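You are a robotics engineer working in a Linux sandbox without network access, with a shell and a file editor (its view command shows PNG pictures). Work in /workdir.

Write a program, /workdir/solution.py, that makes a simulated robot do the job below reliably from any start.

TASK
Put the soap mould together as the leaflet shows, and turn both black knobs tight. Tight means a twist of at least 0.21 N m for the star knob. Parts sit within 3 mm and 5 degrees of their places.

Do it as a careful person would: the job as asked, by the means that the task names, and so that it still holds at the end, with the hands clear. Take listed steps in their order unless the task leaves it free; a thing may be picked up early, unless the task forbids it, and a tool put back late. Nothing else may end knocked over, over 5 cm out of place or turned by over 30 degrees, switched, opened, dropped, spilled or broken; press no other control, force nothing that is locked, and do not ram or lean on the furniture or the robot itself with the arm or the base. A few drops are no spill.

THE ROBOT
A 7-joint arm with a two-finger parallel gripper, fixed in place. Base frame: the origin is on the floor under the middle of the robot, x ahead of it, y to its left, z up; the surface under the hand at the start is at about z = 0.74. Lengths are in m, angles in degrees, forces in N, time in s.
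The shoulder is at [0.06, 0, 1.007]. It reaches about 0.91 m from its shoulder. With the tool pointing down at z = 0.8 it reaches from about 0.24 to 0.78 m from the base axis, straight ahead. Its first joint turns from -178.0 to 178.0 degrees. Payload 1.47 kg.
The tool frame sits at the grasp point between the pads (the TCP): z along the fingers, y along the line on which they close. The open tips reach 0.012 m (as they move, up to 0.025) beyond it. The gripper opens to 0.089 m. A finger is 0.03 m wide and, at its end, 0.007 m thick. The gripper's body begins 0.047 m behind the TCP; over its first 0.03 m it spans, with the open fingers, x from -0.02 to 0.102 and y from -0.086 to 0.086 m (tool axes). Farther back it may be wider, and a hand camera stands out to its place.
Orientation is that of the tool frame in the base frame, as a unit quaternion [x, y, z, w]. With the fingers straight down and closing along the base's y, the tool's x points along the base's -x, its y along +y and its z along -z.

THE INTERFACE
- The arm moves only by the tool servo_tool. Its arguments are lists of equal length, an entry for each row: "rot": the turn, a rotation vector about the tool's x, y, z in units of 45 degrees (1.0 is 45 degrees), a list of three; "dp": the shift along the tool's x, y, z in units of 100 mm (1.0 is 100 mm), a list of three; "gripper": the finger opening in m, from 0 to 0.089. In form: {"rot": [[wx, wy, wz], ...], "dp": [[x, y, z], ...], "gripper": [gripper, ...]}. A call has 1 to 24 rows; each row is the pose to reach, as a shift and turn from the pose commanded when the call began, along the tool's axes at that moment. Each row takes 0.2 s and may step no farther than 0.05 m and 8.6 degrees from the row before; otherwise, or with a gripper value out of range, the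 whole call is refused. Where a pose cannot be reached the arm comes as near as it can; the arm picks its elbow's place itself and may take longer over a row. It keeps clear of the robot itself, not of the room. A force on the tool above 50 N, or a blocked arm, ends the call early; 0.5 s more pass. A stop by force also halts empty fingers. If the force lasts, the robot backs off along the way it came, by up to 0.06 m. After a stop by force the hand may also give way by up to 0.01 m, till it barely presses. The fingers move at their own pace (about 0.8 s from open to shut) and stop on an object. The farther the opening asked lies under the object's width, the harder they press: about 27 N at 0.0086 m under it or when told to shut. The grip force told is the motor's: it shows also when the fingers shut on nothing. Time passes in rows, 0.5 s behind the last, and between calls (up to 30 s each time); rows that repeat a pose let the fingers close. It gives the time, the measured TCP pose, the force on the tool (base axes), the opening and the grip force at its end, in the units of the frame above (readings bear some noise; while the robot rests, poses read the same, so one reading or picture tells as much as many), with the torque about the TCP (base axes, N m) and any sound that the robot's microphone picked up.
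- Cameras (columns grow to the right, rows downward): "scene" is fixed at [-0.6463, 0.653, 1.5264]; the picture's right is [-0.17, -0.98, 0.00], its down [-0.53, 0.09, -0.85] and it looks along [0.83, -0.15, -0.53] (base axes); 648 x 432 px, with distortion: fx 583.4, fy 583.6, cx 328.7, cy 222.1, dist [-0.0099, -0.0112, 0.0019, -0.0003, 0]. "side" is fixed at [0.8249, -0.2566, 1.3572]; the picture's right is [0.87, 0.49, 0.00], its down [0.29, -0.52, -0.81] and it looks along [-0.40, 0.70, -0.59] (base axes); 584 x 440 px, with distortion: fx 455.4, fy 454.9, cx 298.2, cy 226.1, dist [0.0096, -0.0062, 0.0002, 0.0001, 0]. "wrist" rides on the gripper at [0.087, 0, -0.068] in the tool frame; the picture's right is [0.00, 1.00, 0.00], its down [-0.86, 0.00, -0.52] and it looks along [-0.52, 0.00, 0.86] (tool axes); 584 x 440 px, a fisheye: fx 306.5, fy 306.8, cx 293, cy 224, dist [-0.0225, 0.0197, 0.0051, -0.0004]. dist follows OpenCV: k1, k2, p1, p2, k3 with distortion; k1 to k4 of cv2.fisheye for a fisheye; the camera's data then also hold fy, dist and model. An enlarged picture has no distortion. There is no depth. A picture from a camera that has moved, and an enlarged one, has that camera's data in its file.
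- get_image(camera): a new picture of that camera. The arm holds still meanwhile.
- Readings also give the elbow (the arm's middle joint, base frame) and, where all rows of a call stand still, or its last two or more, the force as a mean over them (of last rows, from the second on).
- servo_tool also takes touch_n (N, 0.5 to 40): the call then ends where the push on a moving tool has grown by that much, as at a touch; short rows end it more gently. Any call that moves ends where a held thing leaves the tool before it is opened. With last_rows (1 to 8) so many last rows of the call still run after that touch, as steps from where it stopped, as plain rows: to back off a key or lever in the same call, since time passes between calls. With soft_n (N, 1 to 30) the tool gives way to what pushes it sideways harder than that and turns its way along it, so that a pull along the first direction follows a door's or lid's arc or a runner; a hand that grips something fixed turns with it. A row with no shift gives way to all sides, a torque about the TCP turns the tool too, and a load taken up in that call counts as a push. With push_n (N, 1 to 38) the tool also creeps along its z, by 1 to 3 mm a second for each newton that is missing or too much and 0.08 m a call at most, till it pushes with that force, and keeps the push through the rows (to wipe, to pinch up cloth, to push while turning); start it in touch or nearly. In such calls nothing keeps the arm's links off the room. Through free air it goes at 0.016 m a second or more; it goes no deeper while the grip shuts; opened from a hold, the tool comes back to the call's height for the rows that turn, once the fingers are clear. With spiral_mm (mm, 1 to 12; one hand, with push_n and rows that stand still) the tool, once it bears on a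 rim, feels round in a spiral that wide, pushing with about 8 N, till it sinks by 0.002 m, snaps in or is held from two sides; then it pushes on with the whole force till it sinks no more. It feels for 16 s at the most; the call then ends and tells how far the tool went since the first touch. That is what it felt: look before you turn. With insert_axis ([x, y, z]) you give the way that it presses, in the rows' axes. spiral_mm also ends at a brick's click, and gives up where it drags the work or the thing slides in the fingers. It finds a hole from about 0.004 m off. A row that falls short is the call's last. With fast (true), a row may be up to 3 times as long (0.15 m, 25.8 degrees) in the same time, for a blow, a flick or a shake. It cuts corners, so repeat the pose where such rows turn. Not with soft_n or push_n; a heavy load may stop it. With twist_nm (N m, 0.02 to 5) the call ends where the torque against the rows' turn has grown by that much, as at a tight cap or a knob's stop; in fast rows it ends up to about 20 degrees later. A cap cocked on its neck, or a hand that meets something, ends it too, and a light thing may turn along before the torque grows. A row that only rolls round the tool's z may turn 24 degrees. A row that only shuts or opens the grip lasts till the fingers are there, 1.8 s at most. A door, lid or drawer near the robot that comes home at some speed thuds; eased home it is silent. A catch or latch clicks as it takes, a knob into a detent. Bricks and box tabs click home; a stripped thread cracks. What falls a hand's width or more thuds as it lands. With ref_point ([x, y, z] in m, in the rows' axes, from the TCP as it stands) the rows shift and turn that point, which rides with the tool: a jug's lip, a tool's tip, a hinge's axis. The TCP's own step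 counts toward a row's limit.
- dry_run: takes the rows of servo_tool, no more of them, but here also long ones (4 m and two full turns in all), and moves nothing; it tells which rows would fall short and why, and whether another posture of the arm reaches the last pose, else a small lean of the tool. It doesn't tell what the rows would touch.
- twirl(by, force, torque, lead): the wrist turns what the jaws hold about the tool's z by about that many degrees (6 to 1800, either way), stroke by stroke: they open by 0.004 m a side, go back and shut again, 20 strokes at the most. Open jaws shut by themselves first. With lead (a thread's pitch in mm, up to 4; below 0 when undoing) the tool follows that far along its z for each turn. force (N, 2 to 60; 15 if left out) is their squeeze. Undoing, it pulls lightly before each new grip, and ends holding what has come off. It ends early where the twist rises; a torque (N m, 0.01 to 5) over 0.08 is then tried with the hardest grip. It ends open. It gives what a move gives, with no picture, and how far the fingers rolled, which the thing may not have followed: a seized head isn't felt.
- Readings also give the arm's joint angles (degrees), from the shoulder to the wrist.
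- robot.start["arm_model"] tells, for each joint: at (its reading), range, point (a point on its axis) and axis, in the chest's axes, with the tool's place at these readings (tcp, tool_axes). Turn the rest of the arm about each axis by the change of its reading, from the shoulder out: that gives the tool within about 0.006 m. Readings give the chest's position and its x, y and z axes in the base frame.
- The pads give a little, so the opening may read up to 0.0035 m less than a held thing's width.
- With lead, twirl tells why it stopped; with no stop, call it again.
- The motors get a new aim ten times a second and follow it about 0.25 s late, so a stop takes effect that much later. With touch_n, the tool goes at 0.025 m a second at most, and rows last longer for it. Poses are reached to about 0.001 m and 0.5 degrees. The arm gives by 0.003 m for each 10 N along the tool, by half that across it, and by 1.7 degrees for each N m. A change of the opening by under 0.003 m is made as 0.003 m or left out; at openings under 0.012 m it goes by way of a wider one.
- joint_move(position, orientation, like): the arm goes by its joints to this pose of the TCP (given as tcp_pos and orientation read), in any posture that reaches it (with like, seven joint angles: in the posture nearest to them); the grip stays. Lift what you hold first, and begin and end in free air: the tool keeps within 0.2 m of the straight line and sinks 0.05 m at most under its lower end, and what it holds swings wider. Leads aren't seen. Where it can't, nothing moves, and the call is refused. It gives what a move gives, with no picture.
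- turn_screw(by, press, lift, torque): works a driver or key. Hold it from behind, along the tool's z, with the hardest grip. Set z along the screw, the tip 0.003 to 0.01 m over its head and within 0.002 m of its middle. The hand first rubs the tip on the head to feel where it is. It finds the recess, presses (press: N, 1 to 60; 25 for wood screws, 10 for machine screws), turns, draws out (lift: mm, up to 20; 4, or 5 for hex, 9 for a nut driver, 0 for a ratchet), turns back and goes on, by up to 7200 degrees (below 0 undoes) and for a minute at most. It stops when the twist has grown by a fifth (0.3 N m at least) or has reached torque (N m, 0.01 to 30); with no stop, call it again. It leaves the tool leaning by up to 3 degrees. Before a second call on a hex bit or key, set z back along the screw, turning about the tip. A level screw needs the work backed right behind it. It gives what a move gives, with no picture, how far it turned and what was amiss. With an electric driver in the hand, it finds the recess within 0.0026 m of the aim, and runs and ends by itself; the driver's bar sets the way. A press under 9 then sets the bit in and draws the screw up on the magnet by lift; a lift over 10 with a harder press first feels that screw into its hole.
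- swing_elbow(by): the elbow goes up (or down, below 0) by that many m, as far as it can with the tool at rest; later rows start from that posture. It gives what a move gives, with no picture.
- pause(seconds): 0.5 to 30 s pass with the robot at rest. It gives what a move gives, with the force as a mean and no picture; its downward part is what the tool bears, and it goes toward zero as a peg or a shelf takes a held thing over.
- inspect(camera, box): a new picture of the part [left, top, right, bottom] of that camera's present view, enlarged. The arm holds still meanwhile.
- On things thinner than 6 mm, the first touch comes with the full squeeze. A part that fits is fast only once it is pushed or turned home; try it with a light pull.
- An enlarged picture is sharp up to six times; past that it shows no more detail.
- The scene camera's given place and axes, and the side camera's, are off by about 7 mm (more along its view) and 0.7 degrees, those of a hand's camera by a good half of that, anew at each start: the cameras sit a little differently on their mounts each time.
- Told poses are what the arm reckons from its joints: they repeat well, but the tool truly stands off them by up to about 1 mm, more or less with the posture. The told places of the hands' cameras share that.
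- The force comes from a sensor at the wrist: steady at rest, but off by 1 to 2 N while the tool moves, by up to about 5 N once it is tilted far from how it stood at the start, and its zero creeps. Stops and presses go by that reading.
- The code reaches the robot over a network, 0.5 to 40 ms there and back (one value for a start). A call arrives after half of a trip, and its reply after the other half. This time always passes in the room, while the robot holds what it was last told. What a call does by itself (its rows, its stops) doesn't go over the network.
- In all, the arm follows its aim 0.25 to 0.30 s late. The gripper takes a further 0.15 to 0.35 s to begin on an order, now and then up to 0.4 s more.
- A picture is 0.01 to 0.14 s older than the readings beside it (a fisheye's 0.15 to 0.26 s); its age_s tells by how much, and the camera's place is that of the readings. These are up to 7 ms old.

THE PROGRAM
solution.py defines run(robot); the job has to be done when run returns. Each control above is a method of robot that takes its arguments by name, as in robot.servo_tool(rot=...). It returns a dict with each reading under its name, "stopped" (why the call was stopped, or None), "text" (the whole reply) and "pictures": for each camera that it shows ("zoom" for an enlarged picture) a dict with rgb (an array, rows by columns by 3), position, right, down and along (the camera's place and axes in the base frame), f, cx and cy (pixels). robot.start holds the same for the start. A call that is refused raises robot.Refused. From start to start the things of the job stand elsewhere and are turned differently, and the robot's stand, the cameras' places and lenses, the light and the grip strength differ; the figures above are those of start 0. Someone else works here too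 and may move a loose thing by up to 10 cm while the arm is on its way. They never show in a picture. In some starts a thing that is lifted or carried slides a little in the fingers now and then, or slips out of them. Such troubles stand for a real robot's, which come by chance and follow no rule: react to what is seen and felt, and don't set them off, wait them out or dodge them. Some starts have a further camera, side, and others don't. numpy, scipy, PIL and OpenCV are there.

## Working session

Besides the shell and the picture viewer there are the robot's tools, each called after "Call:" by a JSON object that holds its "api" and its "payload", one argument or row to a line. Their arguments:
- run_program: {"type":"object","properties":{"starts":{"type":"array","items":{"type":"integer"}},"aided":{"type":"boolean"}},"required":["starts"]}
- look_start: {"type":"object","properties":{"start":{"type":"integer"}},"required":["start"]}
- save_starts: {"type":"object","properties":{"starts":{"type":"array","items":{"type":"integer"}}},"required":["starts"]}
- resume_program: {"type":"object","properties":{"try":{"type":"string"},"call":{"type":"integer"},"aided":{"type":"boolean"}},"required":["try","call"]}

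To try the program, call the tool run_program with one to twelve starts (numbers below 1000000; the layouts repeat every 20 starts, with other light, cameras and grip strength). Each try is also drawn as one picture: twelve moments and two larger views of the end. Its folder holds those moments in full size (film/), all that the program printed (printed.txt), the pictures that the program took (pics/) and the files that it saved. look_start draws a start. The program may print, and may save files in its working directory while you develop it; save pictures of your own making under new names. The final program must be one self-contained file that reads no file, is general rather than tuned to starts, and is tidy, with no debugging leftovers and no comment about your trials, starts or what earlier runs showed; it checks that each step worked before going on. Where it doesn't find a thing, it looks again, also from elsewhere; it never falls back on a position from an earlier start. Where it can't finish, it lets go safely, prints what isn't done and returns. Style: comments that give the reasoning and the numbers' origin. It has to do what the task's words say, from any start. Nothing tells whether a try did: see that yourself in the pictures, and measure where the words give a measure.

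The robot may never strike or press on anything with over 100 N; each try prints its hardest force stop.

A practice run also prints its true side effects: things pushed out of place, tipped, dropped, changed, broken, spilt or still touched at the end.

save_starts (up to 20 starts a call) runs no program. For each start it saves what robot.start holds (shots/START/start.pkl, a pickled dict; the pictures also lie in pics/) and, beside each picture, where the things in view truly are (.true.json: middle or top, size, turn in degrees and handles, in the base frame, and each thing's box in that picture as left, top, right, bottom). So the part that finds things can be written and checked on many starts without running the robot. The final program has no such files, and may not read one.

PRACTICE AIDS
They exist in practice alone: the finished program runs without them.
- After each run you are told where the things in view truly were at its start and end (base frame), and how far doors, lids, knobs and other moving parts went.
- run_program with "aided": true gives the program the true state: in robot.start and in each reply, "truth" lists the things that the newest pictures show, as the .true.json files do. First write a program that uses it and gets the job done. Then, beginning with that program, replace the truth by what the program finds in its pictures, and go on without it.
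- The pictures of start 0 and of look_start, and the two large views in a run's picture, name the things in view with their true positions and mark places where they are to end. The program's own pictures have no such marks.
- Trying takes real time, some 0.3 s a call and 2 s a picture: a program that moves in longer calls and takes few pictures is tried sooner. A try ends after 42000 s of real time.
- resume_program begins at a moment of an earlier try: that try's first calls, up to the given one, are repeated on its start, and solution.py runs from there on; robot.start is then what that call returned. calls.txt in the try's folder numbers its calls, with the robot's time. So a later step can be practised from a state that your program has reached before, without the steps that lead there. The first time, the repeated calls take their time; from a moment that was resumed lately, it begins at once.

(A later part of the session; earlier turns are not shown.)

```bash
        """The best few fits of a part that is not yet in the mould, each with its slack."""
        seated = [self.mould.place @ seat for step, seat in self.mould.parts.items() if step.kind is kind]
        hints = [(found, slack) for rest, slack in rests(kind, fallen)
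                 for found in find(picture, kind, rest, spot, 0.24, slack, self.mould.scenery())]
        kept = []
        for found, slack in sorted(hints, key=lambda hint: -hint[0].share):
            if found.share > (0.4 if fallen else 0.55) and not any(overlap(kind, at, found.place) for at in seated):
                seated.append(found.place)
                kept.append((found, slack))
        return kept[:4]

    def search_at(self, kind, spot, fallen):
        """A doubtful find gets a second look: enlarged for a knob, else nearer and from one side."""
        picture = self.arm.view(spot, 0.38)
        for found, slack in self.hints(picture, kind, spot, fallen):
            if kind is not KNOB and (fallen or found.share < SURE + 0.03):
                aside = 0.07 * unit(np.cross(UP, found.place[:3, 0]))
                picture = self.arm.view(found.place[:3, 3] + aside, 0.27)
            found = self.arm.measure(picture, kind, found.place, slack, self.mould.scenery())
            if found.share > SURE - 0.02:
                return found.place, slack
        return None

    def search(self, kind, lost_at=None):
        """A loose part's pose and slack. One that was lost comes first: it may lie in the next one's way."""
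        spots = list(self.spots(kind))
        tries = [(spot, fallen) for fallen in (False, True) for spot in spots]
        if lost_at is not None:
            aside = 0.1 * np.cross(UP, outward(lost_at))
            tries = [(lost_at + way * aside, True) for way in (0, 1, -1)] + tries
        for spot, fallen in tries:
            found = self.search_at(kind, spot, fallen)
            if found:
                self.stores.setdefault(kind, found[0][:3, 3])
                return found
        raise GiveUp(f"no {kind.name} is in sight")

    def bare_spot(self):
        """A spot on or by a tray with no edge within 4 cm, well off the mould and at a handy reach."""
        cell, best = 2 * MM, []
        for store in self.stores.values():
            picture = self.arm.view(store, 0.38)
            y, x = np.mgrid[-90:91, -90:91] * cell
            points = np.stack([store[0] + x, store[1] + y, np.full_like(x, TABLE + TRAY_FLOOR)], -1)
            light = sample(picture.smooth, picture.project(points))[..., 1] / picture.grey[1]
            plain = (cv2.morphologyEx(light, cv2.MORPH_GRADIENT, np.ones((3, 3))) < 0.1 * light) & (light > 0.2)
            plain &= picture.shows(points.reshape(-1, 3)).reshape(x.shape)
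            room = cell * cv2.distanceTransform(plain.astype(np.uint8), cv2.DIST_L2, 5)
            reach = np.linalg.norm((points - SHOULDER_AT)[..., :2], axis=-1)
            off_mould = np.linalg.norm(points - self.mould.place[:3, 3], axis=-1)
            cost = np.abs(reach - 0.58) - 3 * np.minimum(room, 0.06) - np.minimum(off_mould, 0.32)
            good = (room > 0.04) & (np.hypot(x, y) < 0.13) & (off_mould > 0.24)
            best += zip(cost[good], map(tuple, points[good]))
        if not best:
            raise GiveUp("there is no room to stand a fallen board up")
        return np.array(min(best)[1])


EOF
git mv 2>/dev/null; rm src/f_job.py; cat > src/h_job.py <<'EOF'
# ---------------------------------------------------------------- the job

KNOB_TORQUE = 0.32  # N m: half as much again as the 0.21 asked for, well over the sensor's noise
KNOB_LEAD = 1.25    # mm a turn, as for the studs' M8
ATTEMPTS = 7        # for each part


def upright_grips(kind):
    """Tool poses in a part's frame that hold it by its sides from above, each with a cost.

    The hand pitches forward for a far part, and backward for a board that stands on its end.
    """
    for pitch in (-25, 0, 5, 10, 15, 20, 25, 30, 35, 40):
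        # A deep grip leaves a board room to slide. Offsets toward the camera bring its end into view.
        offsets, depth = (8,), 30 if pitch >= 0 else 18
        if kind is END:
            # One finger goes down between post and side board; a pitched hand must stay over the stud.
            offsets, depth = (21 if pitch >= 0 else 14,), 15 if pitch else 28
        elif kind not in BOARDS:
            # The lower corners of the 30 mm wide fingertips stay 3 mm over the part's underside.
            offsets = (30, 60) if kind is BAR else (0,)
            depth = kind.height / MM - 3 - 15 * abs(np.sin(np.radians(pitch)))
        for spin in range(0, 360, kind.symmetry):
            for offset in offsets:
                tips = hand_at((offset * MM, 0, kind.height / 2 - depth * MM), 0, pitch)
                yield turn("z", spin) @ tips @ shift(z=-tip_reach(kind.width)), 10 * abs(pitch) + 3 * offset


def flat_grips(kind):
    """Grips across a board that lies on either face, toward one end and clear of the slots."""
    for face in (90, -90):
        for spin in (0, 180):
            for offset, cost in ((54, 0), (8, 100)) if kind is SIDE else ((24, 0),):
                tips = hand_at((offset * MM, 0, MM - kind.width / 2), 0)
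                yield turn("x", face) @ turn("z", spin) @ tips @ shift(z=-tip_reach(kind.height)), cost


def grip_width(kind, grip):
    return kind.size[np.argmax(np.abs(grip[:3, 1]))]


class Job:
    def __init__(self, robot):
        self.robot, self.arm = robot, Arm(robot)
        self.mould = Mould(self.arm)
        self.finder = Finder(self.arm, self.mould)
        self.tight = set()
        self.failed_grips = []
        self.taken_at = None

    # ------------------------------------------------------------ taking a part

    def way_round(self, step, grip):
        """The step's seat, turned whichever way suits the arm with this grip."""
        seats = [step.seat @ turn("z", spin) for spin in range(0, 360, step.kind.symmetry)]
        goals = [self.mould.place @ seat @ grip for seat in seats]
        return seats[np.argmin([1000 * (not reachable(goal)) + abs(wrist_turn(goal)) for goal in goals])]

    def choose_grip(self, kind, place, grips, step=None):
        """The cheapest grip that reaches the part (and the step's seat) and keeps the hand off the mould."""
        mould = apply(self.mould.place, self.mould.shape().rows[:, 0])
        options = []
        for grip, cost in grips:
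            tool = place @ grip
            poses = [tool] + ([self.mould.place @ self.way_round(step, grip) @ grip] if step else [])
            lean = 180 - tilt(tool)
            if lean < 70 and all(map(reachable, poses)) and (tool @ self.arm.camera_in_tool)[2, 3] > TABLE + 0.05:
                cost += 10 * lean + sum(abs(wrist_turn(each)) for each in poses)
                cost += 2000 * hand_shape(grip_width(kind, grip) + 0.012, camera=True).contains_any(tool, mould)
                cost += 500 * sum(near(tool, failed, 0.012, 20) for failed in self.failed_grips)
                options.append((cost, len(options), grip))
        if not options:
            raise GiveUp(f"the {kind.name} is out of reach")
        return min(options)[2]

    def take(self, kind, place, slack, grip):
        """Grip a part and lift it a little; returns the grip as it came out."""
        arm, width = self.arm, grip_width(kind, grip)
        arm.asked = width + 0.024
        arm.travel(place @ grip @ shift(z=-0.06))
        # The part may be moved while the arm is on its way, so it is looked at twice from close by.
        for _ in range(2):
            found = arm.measure(arm.look(), kind, place, slack, self.mould.scenery())
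            if found.share < LIKELY:
                raise Retry("it is no longer where it was")
            place = found.place
            arm.asked = width + 0.012
            arm.move(place @ grip @ shift(z=-0.04), 0.012, rest=2)
        if not arm.move(place @ grip, 4 * MM, touch_n=5) and gap(arm.tool, place @ grip)[0] > 2 * MM:
            self.failed_grips.append(place @ grip)
            if width > 0.02:
                self.drag_clear(kind, place, slack)
            raise Retry("the hand met something beside it")
        arm.set_opening(0)
        if abs(arm.opening - width) > 1.2 * MM + 0.07 * width:
            self.failed_grips.append(place @ grip)
            raise Retry("the fingers did not shut on it")
        arm.held_width, self.taken_at = arm.opening, arm.aim
        # No part weighs much over 1 N.
        if not arm.move(shift(z=0.025) @ arm.aim, 5 * MM, rest=2, touch_n=7):
            raise Retry("it is caught on something")
        return self.held(kind, grip, arm.look())

    def held(self, kind, grip, picture):
        """The tool's pose in the frame of the held part, which may have slid down or turned between the pads.

        A white board over the white plate may show too few edges to tell; then the last measure stands.
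        """
        axes = np.abs(grip[:3, :3])
        slack = np.r_[axes @ (0.7 if kind is KNOB else 2.5, 0.7, 4), axes @ (0.3, 3, 0.5)]
        found = self.arm.measure(picture, kind, picture.tool @ inverse(grip), slack, self.mould.scenery())
        seen = inverse(found.place) @ picture.tool
        return seen if found.share > (0.75 if near(seen, grip, 2 * MM, 1.5) else 0.5) else grip

    def drag(self, top, way, distance):
        """Put the shut fingertips on a point of a part's top with about 5 N, and slide it along."""
        arm = self.arm
        # The hand's narrow back faces what the part is drawn away from, if the wrist turns that far.
        yaw = np.degrees(np.arctan2(way[1], way[0]))
        tools = [hand_at(top, yaw + spin, pitch) @ shift(z=-tip_reach(0)) for pitch in (0, 20) for spin in (0, 180)]
        for tool in list(filter(reachable, tools))[:1]:
            arm.asked = 0.0
            arm.travel(shift(z=0.04) @ tool)
            arm.move(shift(z=-4 * MM) @ tool, 3 * MM, loaded=True, touch_n=3)
            arm.move(shift(z=-2 * MM) @ arm.tool, loaded=True)
            arm.move(pose(distance * way) @ arm.aim, 3 * MM, loaded=True, touch_n=8)
            arm.move(shift(z=0.03) @ arm.tool)

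    def drag_clear(self, kind, place, slack):
        """A finger stands on something beside a low part: slide the part 15 mm away from that."""
        arm = self.arm
        blocked, before = arm.aim, arm.torque
        arm.move(blocked @ shift(z=2.5 * MM), rest=2, loaded=True)
        # Held up at the finger on its +y side, the tool is twisted about its -x.
        away = np.copysign(1, (arm.torque - before) @ blocked[:3, 0]) * unit(blocked[:3, 1] * (1, 1, 0))
        arm.move(blocked @ shift(z=-0.04), rest=2)
        found = arm.measure(arm.look(), kind, place, slack, self.mould.scenery())
        if found.share > LIKELY and near(found.place, place, 5 * MM, 180):
            self.drag(place[:3, 3] + kind.size.min() / 2 * UP, away, 0.015)

    def stand_up(self, kind, place, slack):
        """Stand a fallen board on its end, where the fingers can get at its faces; returns its pose."""
        arm = self.arm
        spot = self.finder.bare_spot()
        grip = self.take(kind, place, slack, self.choose_grip(kind, place, flat_grips(kind)))
        # The end by the camera goes up. The board's top edge and the hand then each face the robot aslant.
        on_end = shift(z=kind.length / 2) @ turn("y", -np.copysign(90, grip[0, 0]))
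        stands = [pose(spot) @ turn("z", azimuth(spot) + spin) @ on_end for spin in (45, 135, 225, 315)]
        stand = min(stands, key=lambda stand: (stand[:3, 2] - (stand @ grip)[:3, 2]) @ outward(spot))
        arm.travel(shift(z=0.03) @ stand @ grip)
        grip = self.held(kind, grip, arm.look())
        arm.move(shift(z=0.02) @ stand @ grip)
        arm.move(shift(z=-TRAY_FLOOR - 4 * MM) @ stand @ grip, 1.5 * MM, loaded=True, touch_n=3)
        stand = arm.tool @ inverse(grip)
        arm.release(0.016)
        arm.move(arm.aim @ shift(z=-0.06), 0.01)
        return stand

    # ------------------------------------------------------------ putting it in

    def hover(self, step, seat, grip):
        """Line the held part up just over the mould, by pictures that show both; returns its grip."""
        arm, mould = self.arm, self.mould
        for _ in range(6):
            picture = arm.look()
            grip = self.held(step.kind, grip, picture)
            if not mould.track(picture, [(step.kind.shape, picture.tool @ inverse(grip))]):
                mould.seek()
                arm.travel(raised(mould.place @ seat @ grip))
                continue
            goal = shift(z=step.entry + 6 * MM) @ mould.place @ seat @ grip
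            if near(picture.tool, goal, 3 * MM, 1.5):
                arm.move(shift(z=-3 * MM) @ goal, rest=1)
                return grip
            arm.move(goal, 0.012, rest=2)
        raise Retry("it could not be lined up")

    def lower(self, goal):
        """Lower the held part to the goal, wiggling it where it catches. True if it got within 2 mm."""
        arm = self.arm
        stride = np.clip((arm.aim[2, 3] - goal[2, 3]) / 6, 1.5 * MM, 2.7 * MM)
        for press, force in ((0, 5), (2.5 * MM, 8), (5 * MM, 12)):
            if press:
                arm.wiggle(press)
            arm.move(shift(z=-3 * MM) @ goal, stride, loaded=True, touch_n=force)
            if arm.tool[2, 3] - goal[2, 3] < 2 * MM:
                return True
        return False

    def insert(self, step, grip):
        arm, mould = self.arm, self.mould
        seat = self.way_round(step, grip)
        arm.travel(raised(mould.place @ seat @ grip))
        for _ in range(3):
            grip = self.hover(step, seat, grip)
            goal = mould.place @ seat @ grip
            if self.lower(shift(z=THREAD if step.kind is KNOB else 0) @ goal):
                arm.release(0.01 if step.kind is KNOB else 5 * MM)
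                return
            arm.move(shift(z=step.entry + 0.012) @ goal, 6 * MM, rest=2)
        raise Retry("it would not go in")

    def tighten(self, step):
        """Take the knob afresh, upright and centred on its stud, and screw it down till the torque is felt."""
        arm = self.arm
        tips = apply(self.mould.place @ step.seat, (0, 0, THREAD - 5 * MM))
        if np.linalg.norm(arm.tool[:3, 3] - tips) > 0.04:
            arm.asked = KNOB.width + 0.01
            arm.travel(hand_at(tips + 0.05 * UP, azimuth(tips)))
        arm.move(hand_at(tips, heading(arm.tool)) @ shift(z=-tip_reach(KNOB.width)), 3 * MM, touch_n=5)
        # Six turns bring it home, and a call makes about three.
        for _ in range(5):
            arm.read(self.robot.twirl(by=1800, force=20, torque=KNOB_TORQUE, lead=KNOB_LEAD))
            arm.aim, arm.asked = arm.tool, arm.opening
            if arm.reply["stopped"]:
                break
        if "torque asked for" not in (arm.reply["stopped"] or ""):
            raise Retry("it did not come tight")
        self.tight.add(step)

    def attempt(self, step, lost_at):
        arm, kind = self.arm, step.kind
        place, slack = self.finder.search(kind, lost_at)
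        if kind in BOARDS and abs(place[2, 1]) > 0.7:
            place = self.stand_up(kind, place, slack)
        x, y, z = (inverse(self.mould.place @ step.seat) @ place)[:3, 3]
        if not (kind is KNOB and np.hypot(x, y) < 3 * MM and z < THREAD + 3 * MM):
            self.insert(step, self.take(kind, place, slack, self.choose_grip(kind, place, upright_grips(kind), step)))
        if kind is KNOB:
            self.tighten(step)
        arm.move(shift(z=0.045) @ arm.aim, 8 * MM)
        arm.asked = 0.06
        arm.move(shift(z=0.04) @ arm.aim, rest=2)
        self.mould.check([step])
        if not self.is_done(step):
            raise Retry("it does not sit in its place")

    def withdraw(self):
        """Set what is still held back where it came from, open a little and draw the fingers off."""
        arm = self.arm
        if arm.held_width:
            with suppress(Retry):
                if not near(arm.aim, self.taken_at, 0.03, 5):
                    arm.travel(shift(z=0.045) @ self.taken_at)
                self.lower(self.taken_at)
        if arm.asked == 0:
            arm.release()
        arm.move(within_reach(arm.aim @ shift(z=-0.04)), 8 * MM, rest=2)

    def is_done(self, step):
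        return step in self.mould.parts and (step.kind is not KNOB or step in self.tight)

    def left_to_do(self):
        return [step for step in STEPS if not self.is_done(step)]

    def assemble(self):
        arm, mould = self.arm, self.mould
        arm.raise_elbow()
        for _ in range(3):
            mould.seek()
            if mould.calibrate_camera():
                break
        else:
            raise GiveUp("the views of the plate do not agree")
        failures, lost_at = Counter(), None
        while self.left_to_do():
            step = self.left_to_do()[0]
            if failures[step] == ATTEMPTS:
                raise GiveUp(f"the {step.kind.name} failed {ATTEMPTS} times")
            try:
                self.attempt(step, lost_at)
                lost_at = None
            except (Retry, self.robot.Refused) as trouble:
                print(f"Trouble with the {step.kind.name}: {trouble}.")
                failures[step] += 1
                lost_at = np.r_[arm.tool[:2, 3], TABLE + PLATE_TOP]
                self.withdraw()
                # Near the mould, a part may have dropped into its seat, or knocked another out of it.
                if np.linalg.norm(lost_at - mould.place[:3, 3]) < 0.22:
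                    mould.check([other for other in STEPS if other in mould.parts or other is step])
                if self.is_done(step):
                    lost_at = None


def run(robot):
    job = Job(robot)
    try:
        job.assemble()
        print("The mould is together and both knobs are tight.")
    except (GiveUp, Retry, robot.Refused) as reason:
        with suppress(robot.Refused):
            job.withdraw()
            job.arm.move(raised(job.arm.aim))
        print(f"Stopped, as {reason}. Not done: " + ", ".join(step.kind.name for step in job.left_to_do()) + ".")
EOF
python3 - <<'EOF'
p='src/a_geom.py'; s=open(p).read()
s='from collections import Counter\nfrom contextlib import suppress\n\n'+s
open(p,'w').write(s)
p='dev/debug_tail.py'; s=open(p).read()
s=s.replace("for c in Job.__mro__[:-1])","for c in (Job, Mould, Finder))").replace("'assemble', 'fit_part'","'assemble', 'attempt'")
s=s.replace("    if _isjob(_sys._getframe(1)):\n","    if True:\n")
s=s.replace("j7:{r['joint angles'][6]:.0f}\"","j{r['joint angles'][2]:.0f}/{r['joint angles'][6]:.0f}\"")
s=s.replace("_run0 = run\n","""_lower0 = Job.lower
def _lower(self, goal):
    n = _n[0]; ok = _lower0(self, goal); print('PUT', ok, 'calls', _n[0] - n, _s(_vec(inverse(goal) @ self.arm.tool)[:3])); return ok
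Job.lower = _lower
_run0 = run
""")
open(p,'w').write(s)
p='dev/sum.py'; s=open(p).read()
s=s.replace("RETRY|FAILED","Trouble|Stopped|PUT False|FAILED").replace("'puts',len(puts)","'DONE' if 'is together' in L[-2] else 'NOT DONE','puts',''.join(re.search(r'calls (\\d)',l)[1] for l in puts)").replace("<0.76","<0.72").replace("and 'rolled' not in l","and 'rolled' not in l and ' swing ' not in l")
open(p,'w').write(s)
EOF
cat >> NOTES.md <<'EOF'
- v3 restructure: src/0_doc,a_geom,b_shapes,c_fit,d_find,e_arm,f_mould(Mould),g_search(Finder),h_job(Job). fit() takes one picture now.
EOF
./build.sh
```

```text
built ok
```

```bash
cd /workdir && ls && wc -l src/*.py && cat build.sh && cat src/0_doc.py src/a_geom.py src/b_shapes.py
```

```text
bak
base_explore.py
build.sh
dev
mont.py
pics
runs
shots
solution.py
src
start0
tmp
tr.py
   11 src/0_doc.py
   71 src/a_geom.py
  249 src/b_shapes.py
  163 src/c_fit.py
   75 src/d_find.py
  207 src/e_arm.py
  121 src/f_mould.py
  100 src/g_search.py
  294 src/h_job.py
 1291 total
#!/bin/bash
# usage: build.sh [final]
cd /workdir
cat src/[0a-y]_*.py > solution.py
[ "$1" = final ] || cat dev/debug_tail.py $1 >> solution.py
cd tmp && python3 -c "import runpy; runpy.run_path('/workdir/solution.py'); print('built ok')"
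"""Put the soap mould together and screw both knobs tight.

The leaflet's order: two side boards into the plate's grooves, two end boards into their outer
slots, two dividers into their inner slots, the bar over both studs, and a knob on each stud.

Things are found by fitting their known edges to pictures from the hand's camera. The grooves leave
under 1 mm of play, so a held part and the mould are measured in one and the same picture just
before they meet, and the last of the way goes by touch. Each step is checked by feel and by sight,
and is begun again if its part was moved, slipped or did not go home.
"""

from collections import Counter
from contextlib import suppress

import cv2
import numpy as np
from scipy.optimize import least_squares
from scipy.spatial.transform import Rotation

MM = 0.001
UP = np.array([0.0, 0.0, 1.0])


# ---------------------------------------------------------------- poses (4 x 4 matrices)

def pose(position=(0, 0, 0), rotation=np.eye(3)):
    out = np.eye(4)
    out[:3, :3], out[:3, 3] = rotation, position
    return out


def turn(axis, degrees):
    return pose(rotation=Rotation.from_euler(axis, degrees, degrees=True).as_matrix())


def shift(x=0.0, y=0.0, z=0.0):
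    return pose((x, y, z))


def inverse(a):
    return pose(-a[:3, :3].T @ a[:3, 3], a[:3, :3].T)


def apply(a, points):
    return np.asarray(points) @ a[:3, :3].T + a[:3, 3]


def from_vector(v):
    return pose(v[:3], Rotation.from_rotvec(v[3:]).as_matrix())


def to_vector(a):
    return np.r_[a[:3, 3], Rotation.from_matrix(a[:3, :3]).as_rotvec()]


def gap(a, b):
    """Distance (m) and angle (degrees) between two poses."""
    v = to_vector(inverse(a) @ b)
    return np.linalg.norm(v[:3]), np.degrees(np.linalg.norm(v[3:]))


def near(a, b, distance, angle):
    return bool(np.all(np.less(gap(a, b), (distance, angle))))


def wrap(degrees, period=360.0):
    return (degrees + period / 2) % period - period / 2


def heading(a):
    """Compass direction of a pose's x axis."""
    return np.degrees(np.arctan2(a[1, 0], a[0, 0]))


def tilt(a):
    return np.degrees(np.arccos(np.clip(a[2, 2], -1, 1)))


def unit(v):
    return v / (np.linalg.norm(v, axis=-1, keepdims=True) + 1e-12)


# ---------------------------------------------------------------- shapes

EDGE_FLOOR = 2.0    # grey levels per pixel: just over what the cameras' grain gives
EDGE_STEP = 3 * MM  # spacing of the points along a shape's edges


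class Shape:
    """Edge points to fit (each with the normals of its two faces) and boxes that block the view."""

    def __init__(self):
        self.rows = np.zeros((0, 4, 3))
        self.boxes = np.zeros((0, 2, 3))
        self.rods = []

    def add_edge(self, a, b, normal_a, normal_b, step=EDGE_STEP):
        a, b = np.array(a, float), np.array(b, float)
        length = np.linalg.norm(b - a)
        # Short edges alone fix a long part lengthwise, so they get denser points.
        count = max(1, int(length / step), min(6, int(length / MM)))
        rows = [[a + (b - a) * (k + 1) / (count + 1), unit(b - a), normal_a, normal_b] for k in range(count)]
        self.rows = np.concatenate([self.rows, rows])

    def add_rim(self, corners, normal):
        """The closed rim of a hole or groove in a face."""
        for a, b in zip(corners, np.roll(corners, -1, 0)):
            self.add_edge(a, b, normal, normal)

    def add_prism(self, corners, depth, creases=True):
        """A polygon, counter-clockwise about `depth`, swept along `depth`."""
        corners, depth = np.array(corners, float), np.array(depth, float)
        following = np.roll(corners, -1, 0)
        walls = unit(np.cross(following - corners, depth))
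        for a, b, wall, last_wall in zip(corners, following, walls, np.roll(walls, 1, 0)):
            self.add_edge(a, b, wall, -unit(depth))
            self.add_edge(a + depth, b + depth, wall, unit(depth))
            if creases and np.cross(last_wall, wall) @ depth > 0:
                self.add_edge(a, a + depth, wall, last_wall)

    def add_box(self, low, high):
        self.boxes = np.concatenate([self.boxes, [[np.minimum(low, high), np.maximum(low, high)]]])

    def add_rod(self, x, radius, bottom, top):
        self.rods.append((x, radius, bottom, top))
        self.add_box((x - 0.75 * radius, -0.7 * radius, bottom), (x + 0.75 * radius, 0.7 * radius, top))

    def add_shape(self, other, place):
        """Take in another shape, which may be turned by right angles only."""
        rows = other.rows @ place[:3, :3].T
        rows[:, 0] += place[:3, 3]
        self.rows = np.concatenate([self.rows, rows])
        for low, high in apply(place, other.boxes):
            self.add_box(low, high)

    def edges_seen_from(self, eye):
        """Points and tangents of the edges that face the eye, with the rods' outlines."""
        view = unit(eye - self.rows[:, 0])
        facing = np.einsum("nkj,nj->nk", self.rows[:, 2:], view).max(axis=1) > 0.03
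        points, tangents = [self.rows[facing, 0]], [self.rows[facing, 1]]
        for x, radius, bottom, top in self.rods:
            away = (eye - (x, 0, 0)) * (1, 1, 0)
            lean = radius / np.linalg.norm(away)
            if lean < 0.5:
                heights = np.arange(bottom + MM, top, EDGE_STEP / 2)[:, None] * UP
                for side in (-1, 1):
                    outward = lean * unit(away) + side * np.sqrt(1 - lean**2) * np.cross(UP, unit(away))
                    points.append(heights + (x, 0, 0) + radius * outward)
                    tangents.append(np.tile(UP, (len(heights), 1)))
        return np.vstack(points), np.vstack(tangents)

    def hides(self, place, points, eye, margin):
        """Which points the shape, grown by `margin`, hides from the eye (slab test)."""
        back = inverse(place)
        eye = apply(back, eye)
        rays = (apply(back, points) - eye + 1e-12)[:, None]
        low, high = (self.boxes[:, 0] - margin - eye) / rays, (self.boxes[:, 1] + margin - eye) / rays
        enter, leave = np.minimum(low, high).max(axis=2), np.maximum(low, high).min(axis=2)
        return np.any((enter < leave) & (enter < 1) & (leave > 0), axis=1)

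    def contains_any(self, place, points):
        points = apply(inverse(place), points)[:, None]
        return bool(np.all((points > self.boxes[:, 0]) & (points < self.boxes[:, 1]), axis=2).any())

    def corners(self):
        low, high = self.boxes[:, 0].min(axis=0), self.boxes[:, 1].max(axis=0)
        return np.array([[x, y, z] for x in (low[0], high[0]) for y in (low[1], high[1])
                         for z in (low[2], high[2])])


def rectangle(length, width, z, y=0.0):
    return np.array([[i * length / 2, y + j * width / 2, z] for i, j in ((-1, -1), (1, -1), (1, 1), (-1, 1))])


def circle(radius, z, x=0.0, count=20):
    angles = np.arange(count) * 2 * np.pi / count
    radius = radius / np.cos(np.pi / count)
    return np.column_stack([x + radius * np.cos(angles), radius * np.sin(angles), np.full(count, z)])


# The kit's sizes, measured on close-up pictures of its parts.
TABLE = 0.74
TRAY_FLOOR = 5 * MM               # over the table
PLATE_TOP = 17.5 * MM             # over the table; the plate's own origin lies in its top face
GROOVE_Y, GROOVE_DEPTH = 45 * MM, 6 * MM
STUD_X, SHOULDER, STUD_TOP = 112 * MM, 55.3 * MM, 82 * MM
END_X, DIVIDER_X = 83.3 * MM, 27.7 * MM
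THREAD = 7.7 * MM                 # how far over the bar a knob sits before it is turned
SLOT_DEPTH, CHAMFER = 28.3 * MM, 2 * MM


def plate_shape():
    shape = Shape()
    shape.add_rim(rectangle(0.25, 0.15, 0), UP)
    shape.add_box((-0.125, -0.075, -PLATE_TOP), (0.125, 0.075, 0))
    for side in (-1, 1):
        shape.add_rim(rectangle(202.2 * MM, 11.9 * MM, 0, side * GROOVE_Y), UP)
        shape.add_rod(side * STUD_X, 7.9 * MM, 0, SHOULDER)
        shape.add_rod(side * STUD_X, 4 * MM, SHOULDER, STUD_TOP - MM)
        shape.add_rim(circle(7.9 * MM, SHOULDER, side * STUD_X), UP)
        shape.add_rim(circle(2.95 * MM, STUD_TOP, side * STUD_X, 12), UP)
    return shape


def board_shape(size, slots, opens):
    """A board along x with chamfered slots (middle, width) that open upward (1) or downward (-1)."""
    x, y, z = np.array(size) / 2
    corners, walls = [(-x, -z), (x, -z), (x, z)], [x]
    for middle, width in sorted(slots + [(-m, w) for m, w in slots], reverse=True):
        a, b = middle + width / 2, middle - width / 2
        corners += [(a + CHAMFER, z), (a, z - CHAMFER), (a, z - SLOT_DEPTH),
                    (b, z - SLOT_DEPTH), (b, z - CHAMFER), (b - CHAMFER, z)]
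        walls += [a, b]
    shape = Shape()
    shape.add_prism([(opens * u, y, opens * w) for u, w in corners + [(-x, z)]], (0, -2 * y, 0))
    shape.add_box((-x, -y, -opens * z), (x, y, opens * (z - SLOT_DEPTH)))
    for a, b in zip(walls[::2], walls[1::2] + [-x]):
        shape.add_box((a, -y, -opens * z), (b, y, opens * (z - CHAMFER)))
        shape.add_box((a - CHAMFER, -y, -opens * z), (b + CHAMFER, y, opens * z))
    return shape


def bar_shape(size):
    shape = Shape()
    shape.add_prism(rectangle(size[0], size[1], -size[2] / 2), size[2] * UP)
    shape.add_box(-size / 2, size / 2)
    for side in (-1, 1):
        for face in (-1, 1):
            shape.add_rim(circle(4.75 * MM, face * size[2] / 2, side * STUD_X), face * UP)
    return shape


def knob_shape(size):
    """Six lobes, two of them on the x axis, so that the pads each meet two lobes along y."""
    angles = np.radians(np.arange(0, 360, 6.0))
    rays = np.column_stack([np.cos(angles), np.sin(angles), 0 * angles])
    lobes = 1.2 * MM * np.cos(6 * angles)[:, None]
    top = size[2] / 2
    shape = Shape()
    shape.add_rim(rays * (14.35 * MM + lobes) + top * UP, UP)
    shape.add_rim(circle(4.3 * MM, top, count=40), UP)
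    shape.add_box((-14 * MM, -8 * MM, -top), (14 * MM, 8 * MM, top - MM))
    shape.add_box((-8 * MM, -14 * MM, -top), (8 * MM, 14 * MM, top - MM))
    return shape


def tip_reach(opening):
    """How far the fingertips stand out past the TCP: they swing on 55 mm links, from 12 to 25 mm."""
    return np.sqrt(0.055**2 - (opening / 2 - 0.009) ** 2) - 0.03


def hand_shape(opening, camera=False):
    """Fingertips (7 mm thick), fingers (14 mm), links, body and camera, in the tool frame."""
    shape, tip, pad = Shape(), tip_reach(opening), opening / 2
    for side in (-1, 1):
        shape.add_box((-0.015, side * pad, tip), (0.015, side * (pad + 0.007), tip - 0.008))
        shape.add_box((-0.015, side * pad, tip - 0.008), (0.015, side * (pad + 0.014), tip - 0.042))
        shape.add_box((-0.012, side * (pad + 0.002), tip - 0.042), (0.012, side * (pad + 0.052), -0.07))
    shape.add_box((-0.02, -0.055, -0.047), (0.02, 0.055, -0.15))
    if camera:
        shape.add_box((0.02, -0.025, -0.047), (0.105, 0.025, -0.15))
    return shape


# ---------------------------------------------------------------- colours and kinds of thing

def ramp(value, none, full):
    return np.clip((value - none) / (full - none), 0, 1)


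# Each test takes log(red / green), log(blue / green) and the brightness, all relative to the
# table's grey in the same picture, which takes out exposure and colour cast.
def is_white(red, blue, light):
    return ramp(np.hypot(red, blue), 0.28, 0.14) * ramp(light, 0.62, 0.85)


def is_dark(red, blue, light):
    return ramp(np.hypot(red, blue) * light, 0.16, 0.1) * ramp(light, 0.85, 0.68)


def is_teal(red, blue, light):
    return ramp(red, -0.15, -0.3) * ramp(blue, 0.3, 0.2)


def is_yellow(red, blue, light):
    return ramp(red, -0.02, 0.05) * ramp(blue, -0.4, -0.6)


def is_wood(red, blue, light):
    return ramp(red, 0.02, 0.08) * ramp(blue, -0.1, -0.2) * ramp(blue, -1.2, -0.8)


def any_colour(red, blue, light):
    return np.ones_like(light)


class Kind:
    def __init__(self, name, size_mm, make_shape, colour, symmetry=180):
        self.name, self.colour, self.symmetry = name, colour, symmetry
        self.size = np.array(size_mm) * MM
        self.length, self.width, self.height = self.size
        self.shape = make_shape(self.size)


CROSS_SLOTS = [(GROOVE_Y, 11.5 * MM)]
SIDE_SLOTS = [(END_X, 11.4 * MM), (DIVIDER_X, 6.1 * MM)]
PLATE = Kind("plate", (250, 150, 0), lambda size: plate_shape(), is_white)
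SIDE = Kind("side board", (200, 10.2, 60.6), lambda size: board_shape(size, SIDE_SLOTS, 1), is_white)
END = Kind("end board", (130, 10, 55), lambda size: board_shape(size, CROSS_SLOTS, -1), is_teal)
DIVIDER = Kind("divider", (130, 5, 55), lambda size: board_shape(size, CROSS_SLOTS, -1), is_yellow)
BAR = Kind("clamp bar", (250, 28, 14), bar_shape, is_wood)
KNOB = Kind("knob", (33, 32, 18), knob_shape, is_dark, symmetry=60)
BOARDS = (SIDE, END, DIVIDER)


class Step:
    """A part, its seat on the plate, and how far over that seat it first meets the mould."""

    def __init__(self, kind, x, y, bottom, yaw, entry):
        self.kind, self.entry = kind, entry
        self.seat = shift(x, y, bottom + kind.height / 2) @ turn("z", yaw)


BAR_TOP = SHOULDER + BAR.height
STEPS = ([Step(SIDE, 0, side * GROOVE_Y, -GROOVE_DEPTH, 0, GROOVE_DEPTH) for side in (-1, 1)]
         + [Step(END, side * END_X, 0, 0, 90, END.height) for side in (-1, 1)]
         + [Step(DIVIDER, side * DIVIDER_X, 0, 0, 90, DIVIDER.height) for side in (-1, 1)]
         + [Step(BAR, 0, 0, SHOULDER, 0, STUD_TOP - SHOULDER)]
         + [Step(KNOB, side * STUD_X, 0, BAR_TOP, 0, STUD_TOP - BAR_TOP) for side in (-1, 1)])
```

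```bash
cd /workdir && cat src/c_fit.py src/d_find.py
```

```text
# ---------------------------------------------------------------- pictures

class Picture:
    """A picture with its camera; `mount` corrects the camera's told pose."""

    def __init__(self, data, mount=np.eye(4)):
        axes = np.column_stack([data["right"], data["down"], data["along"]])
        self.told = pose(data["position"], Rotation.from_matrix(axes).as_matrix())
        self.camera = self.told @ mount
        self.rgb = np.ascontiguousarray(data["rgb"], dtype=np.uint8)
        self.size = np.array(self.rgb.shape[1::-1])
        self.focal = np.array([data["f"], data.get("fy", data["f"])], float)
        # The told centre counts from the picture's corner, OpenCV from the first pixel's middle.
        self.centre = np.array([data["cx"], data["cy"]]) - 0.5
        self.lens, self.dist = data.get("model"), data.get("dist")
        self.smooth = cv2.GaussianBlur(self.rgb.astype(np.float32), (0, 0), 0.8)
        self.hidden_by = []
        # The brighter third of any picture here is table, plate and paper: its grey.
        colours = self.smooth[::4, ::4].reshape(-1, 3)
        order = np.argsort(colours.min(axis=1))
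        self.grey = np.median(colours[order[int(0.7 * len(order)):]], axis=0) + 1

    def project(self, points):
        x, y, z = np.moveaxis(apply(inverse(self.camera), points), -1, 0)
        k = self.dist
        if self.lens == "fisheye":
            r = np.hypot(x, y) + 1e-12
            t = np.minimum(np.arctan2(r, z), 1.5)
            scale = t * (1 + k[0] * t**2 + k[1] * t**4 + k[2] * t**6 + k[3] * t**8) / r
            a, b = x * scale, y * scale
        else:
            z = np.maximum(z, 1e-3)
            a, b = x / z, y / z
            if k is not None:
                a, b = np.clip(a, -1.2, 1.2), np.clip(b, -1.2, 1.2)
                q = a * a + b * b
                scale = 1 + k[0] * q + k[1] * q**2 + k[4] * q**3
                a, b = (a * scale + 2 * k[2] * a * b + k[3] * (q + 2 * a * a),
                        b * scale + 2 * k[3] * a * b + k[2] * (q + 2 * b * b))
        return np.stack([a, b], -1) * self.focal + self.centre

    def inside(self, pixels, margin=2):
        return np.all((pixels >= margin) & (pixels <= self.size - 1 - margin), axis=-1)

    def shows(self, points, others=(), margin=1.5 * MM):
        """Which points lie in the picture with neither the hand nor `others` before them."""
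        seen = self.inside(self.project(points), 4)
        for shape, place in list(others) + self.hidden_by:
            seen &= ~shape.hides(place, points, self.camera[:3, 3], margin)
        return seen

    def likeness(self, colours, test):
        red, green, blue = np.moveaxis(colours / self.grey + 0.03, -1, 0)
        return test(np.log(red / green), np.log(blue / green), green)


def sample(image, pixels):
    """Bilinear values of an image at a grid (rows, columns, 2) of pixels."""
    pixels = np.clip(pixels, -1e4, 1e4).astype(np.float32)
    return cv2.remap(image, pixels, None, cv2.INTER_LINEAR, borderMode=cv2.BORDER_REPLICATE)


# ---------------------------------------------------------------- fitting a shape to its edges

class EdgeMatch:
    """The picture's edges within `reach` (m) across each visible edge point of a shape."""

    def __init__(self, picture, shape, place, others, reach):
        eye = picture.camera[:3, 3]
        points, tangents = shape.edges_seen_from(apply(inverse(place), eye))
        world = apply(place, points)
        seen = picture.shows(world, others) & ~shape.hides(place, world, eye, -0.4 * MM)
        self.picture, self.points = picture, points[seen]
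        self.count = int(seen.sum())
        if not self.count:
            return
        world = world[seen]
        self.lengthwise = np.abs(tangents[seen, 0]) > 0.7
        self.pixels = picture.project(world)
        ahead = picture.project(apply(place, self.points + 0.1 * MM * tangents[seen]))
        along = unit(ahead - self.pixels)
        self.normals = along[:, ::-1] * (1, -1)
        self.scale = picture.focal[0] / np.linalg.norm(world - eye, axis=1)
        limit = np.clip(reach * self.scale, 2.5, 60)
        steps = np.arange(-np.ceil(limit.max()) - 2, np.ceil(limit.max()) + 3)
        lines = self.pixels[:, None] + steps[:, None] * self.normals[:, None]
        # Averaging along the edge takes the grain out.
        profile = np.mean([sample(picture.smooth, lines + k * along[:, None]) for k in (-2, 0, 2)], 0)
        slope = np.linalg.norm(profile[:, 2:] - profile[:, :-2], axis=2) / 2
        before, middle, after = slope[:, :-2], slope[:, 1:-1], slope[:, 2:]
        peak = (middle > before) & (middle >= after) & (middle > EDGE_FLOOR)
        peak &= np.abs(steps[2:-2]) <= limit[:, None]
        at = steps[2:-2] + 0.5 * (before - after) / np.minimum(before - 2 * middle + after, -1e-6)
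        strength = np.where(peak, middle, 0)
        best = np.argsort(-strength, axis=1)[:, :5]
        self.found = np.take_along_axis(np.where(peak, at, 1e3), best, 1)
        strength = np.take_along_axis(strength, best, 1)
        self.trust = strength / (strength + 2 * EDGE_FLOOR)

    def offsets(self, place):
        """How far (px) each edge point has gone along its normal when the shape is at `place`."""
        moved = self.picture.project(apply(place, self.points)) - self.pixels
        return np.sum(moved * self.normals, axis=1)

    def residuals(self, place, spread):
        """Distance (px) to the likeliest edge, its weight, and the tolerance used (px)."""
        width = np.maximum(spread * self.scale, 0.7)
        misses = self.found - self.offsets(place)[:, None]
        weights = self.trust * np.exp(-0.5 * (misses / width[:, None]) ** 2)
        rows, best = np.arange(self.count), np.argmax(weights, axis=1)
        return misses[rows, best], weights[rows, best], width


class Fit:
    """A fitted pose, the share of its visible edge points that lie on an edge, and their number."""

    def __init__(self, place, share, count):
        self.place, self.share, self.count = place, share, count


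def fit(picture, shape, guess, slack, reach, others=()):
    """Robust Gauss-Newton fit of a shape's edges, from a search of `reach` (m) down to 1 mm.

    `slack` is how far the pose is expected to lie from the guess: mm along and degrees about the
    shape's own axes. It keeps what the picture cannot show where it was.
    """
    stiffness = np.diag(1 / np.r_[np.array(slack[:3]) * MM, np.radians(slack[3:])] ** 2)
    nudges = [from_vector(v) for v in np.eye(6) * 1e-5]
    place = guess
    for span in [reach / 2**k for k in range(8) if reach / 2**k > 1.2 * MM] + [1.2 * MM]:
        match = EdgeMatch(picture, shape, place, others, span)
        if not match.count:
            return Fit(guess, 0.0, 0)
        slopes = np.column_stack([match.offsets(place @ nudge) for nudge in nudges]) / 1e-5
        for spread in span * np.array([0.7, 0.5, 0.4, 0.3, 0.25, 0.2]):
            miss, weight, width = match.residuals(place, spread)
            # Neighbouring points err alike, so they count as an eighth of a reading each.
            weighted = slopes * (weight / width**2 / 8)[:, None]
            strayed = to_vector(inverse(guess) @ place)
            step = np.linalg.solve(weighted.T @ slopes + stiffness, weighted.T @ miss - stiffness @ strayed)
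            place = place @ from_vector(step)
    miss, _, width = match.residuals(place, 0.3 * MM)
    hits = np.abs(miss) < 1.5 * width
    # Long edges match wherever a part is slid along them, so the few cross edges count as much.
    share = np.mean([hits[group].sum() / (group.sum() + 1) for group in (match.lengthwise, ~match.lengthwise)])
    return Fit(place, float(share), match.count)


def refit(picture, shape, guess, slack, others=()):
    """A fit near a guess. While it is poor, fits begun up to three slacks away may replace it."""
    best = fit(picture, shape, guess, slack, 3 * MM, others)
    steps = np.diag(np.r_[np.array(slack[:3]) * MM, np.radians(slack[3:])])[np.array(slack) >= 2]
    while best.share < 0.85 and len(steps):
        rivals = [fit(picture, shape, guess @ from_vector(size * step), slack, 6 * MM, others)
                  for size in (1.5, -1.5, 3, -3) for step in steps]
        rival = max(rivals, key=lambda f: f.share * (f.count > 0.7 * best.count))
        # A jump has to be clearly better, or a shadow's edge could draw the fit away.
        if rival.share * (rival.count > 0.7 * best.count) < best.share + 0.07:
            break
        best, guess = rival, rival.place
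    return best


# ---------------------------------------------------------------- finding things without a guess

def body_points(kind):
    """A few points well inside a thing, at which to judge its colour."""
    return np.array([[x, k, k] for x in np.linspace(-0.26, 0.26, 5) for k in (-0.25, 0.25)]) * kind.size


def colour_share(picture, kind, place, others=()):
    points = apply(place, body_points(kind))
    points = points[picture.shows(points, others, 0)]
    if not len(points):
        return 0.0
    return float(picture.likeness(sample(picture.smooth, picture.project(points)[None]), kind.colour).mean())


def outline_guesses(picture, kind, rest, centre, radius, cell, count):
    """Likely poses of a thing that rests as in `rest` but anywhere within `radius` of `centre`.

    The picture is laid out flat at the height of the thing's top face, where that face has its true
    shape, and the face's outline is slid and turned over the edges of matching direction.
    """
    top = rest[2, 3] + np.abs(rest[2, :3]) @ kind.size / 2
    points, tangents = apply(rest, kind.shape.rows[:, 0]), kind.shape.rows[:, 1] @ rest[:3, :3].T
    chosen = np.flatnonzero(np.abs(points[:, 2] - top) < 1.5 * MM)
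    chosen = chosen[np.linspace(0, len(chosen) - 1, 64).astype(int)]
    points, tangents = points[chosen] * (1, 1, 0), tangents[chosen]
    inner = body_points(kind) * (1.7, 1, 1) @ rest[:3, :3].T

    half, border = int(radius / cell), int(np.linalg.norm(points, axis=1).max() / cell) + 2
    y, x = np.mgrid[-half - border:half + border, -half - border:half + border] * cell
    pixels = picture.project(np.stack([centre[0] + x, centre[1] + y, np.full_like(x, top)], -1))
    flat, valid = sample(picture.smooth, pixels), picture.inside(pixels)
    colour = (picture.likeness(flat, kind.colour) * valid).astype(np.float32)
    gx, gy = cv2.Sobel(flat, -1, 1, 0, scale=1 / 8), cv2.Sobel(flat, -1, 0, 1, scale=1 / 8)
    xx, yy, xy = (gx * gx).sum(axis=2), (gy * gy).sum(axis=2), (gx * gy).sum(axis=2)
    strength, direction = np.sqrt(xx + yy), np.degrees(np.arctan2(2 * xy, xx - yy)) / 2
    strength = valid * strength / (strength + 3 * EDGE_FLOOR)
    layers = [(strength * (np.abs(wrap(direction - 15 * k, 180)) < 16)).astype(np.float32) for k in range(12)]
    layers = [cv2.blur(cv2.dilate(layer, np.ones((2, 2))), (2, 2), anchor=(0, 0)) for layer in layers]

    def shifted(layer, point):
        column, row = border + np.round(point[:2] / cell).astype(int)
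        return layer[row:row + 2 * half, column:column + 2 * half]

    best, best_yaw = np.zeros((2, 2 * half, 2 * half), np.float32)
    for yaw in np.arange(0, kind.symmetry if tilt(rest) < 1 else 360, min(6, np.degrees(2.5 / border))):
        spin = turn("z", yaw)
        normals = np.degrees(np.arctan2(tangents[:, 1], tangents[:, 0])) + 90 + yaw
        edges = sum(shifted(layers[int(round(n / 15)) % 12], p) for p, n in zip(apply(spin, points), normals))
        score = edges * sum(shifted(colour, p) for p in apply(spin, inner)) / (len(points) * len(inner))
        best_yaw[score > best] = yaw
        best = np.maximum(best, score)
    rows, columns = np.nonzero((best == cv2.dilate(best, np.ones((5, 5)))) & (best > 0.12))
    order = np.argsort(-best[rows, columns])[:count]
    return [shift(centre[0] + (c - half) * cell, centre[1] + (r - half) * cell) @ turn("z", best_yaw[r, c]) @ rest
            for r, c in zip(rows[order], columns[order])]


def overlap(kind, a, b):
    """Whether two poses of a thing are the same find."""
    return bool(np.all(np.abs((inverse(a) @ b)[:3, 3]) < np.maximum(0.8 * kind.size, 0.02)))


def find(picture, kind, rest, centre, radius, slack, others=(), cell=1.5 * MM, count=10):
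    """Separate fits of a kind of thing in a picture, the best first."""
    fits = [fit(picture, kind.shape, guess, slack, 3 * cell, others)
            for guess in outline_guesses(picture, kind, rest, centre, radius, cell, count)]
    kept = []
    for found in sorted(fits, key=lambda f: -f.share):
        if (found.count >= 40 and colour_share(picture, kind, found.place, others) > 0.5
                and not any(overlap(kind, other.place, found.place) for other in kept)):
            kept.append(found)
    return kept
```

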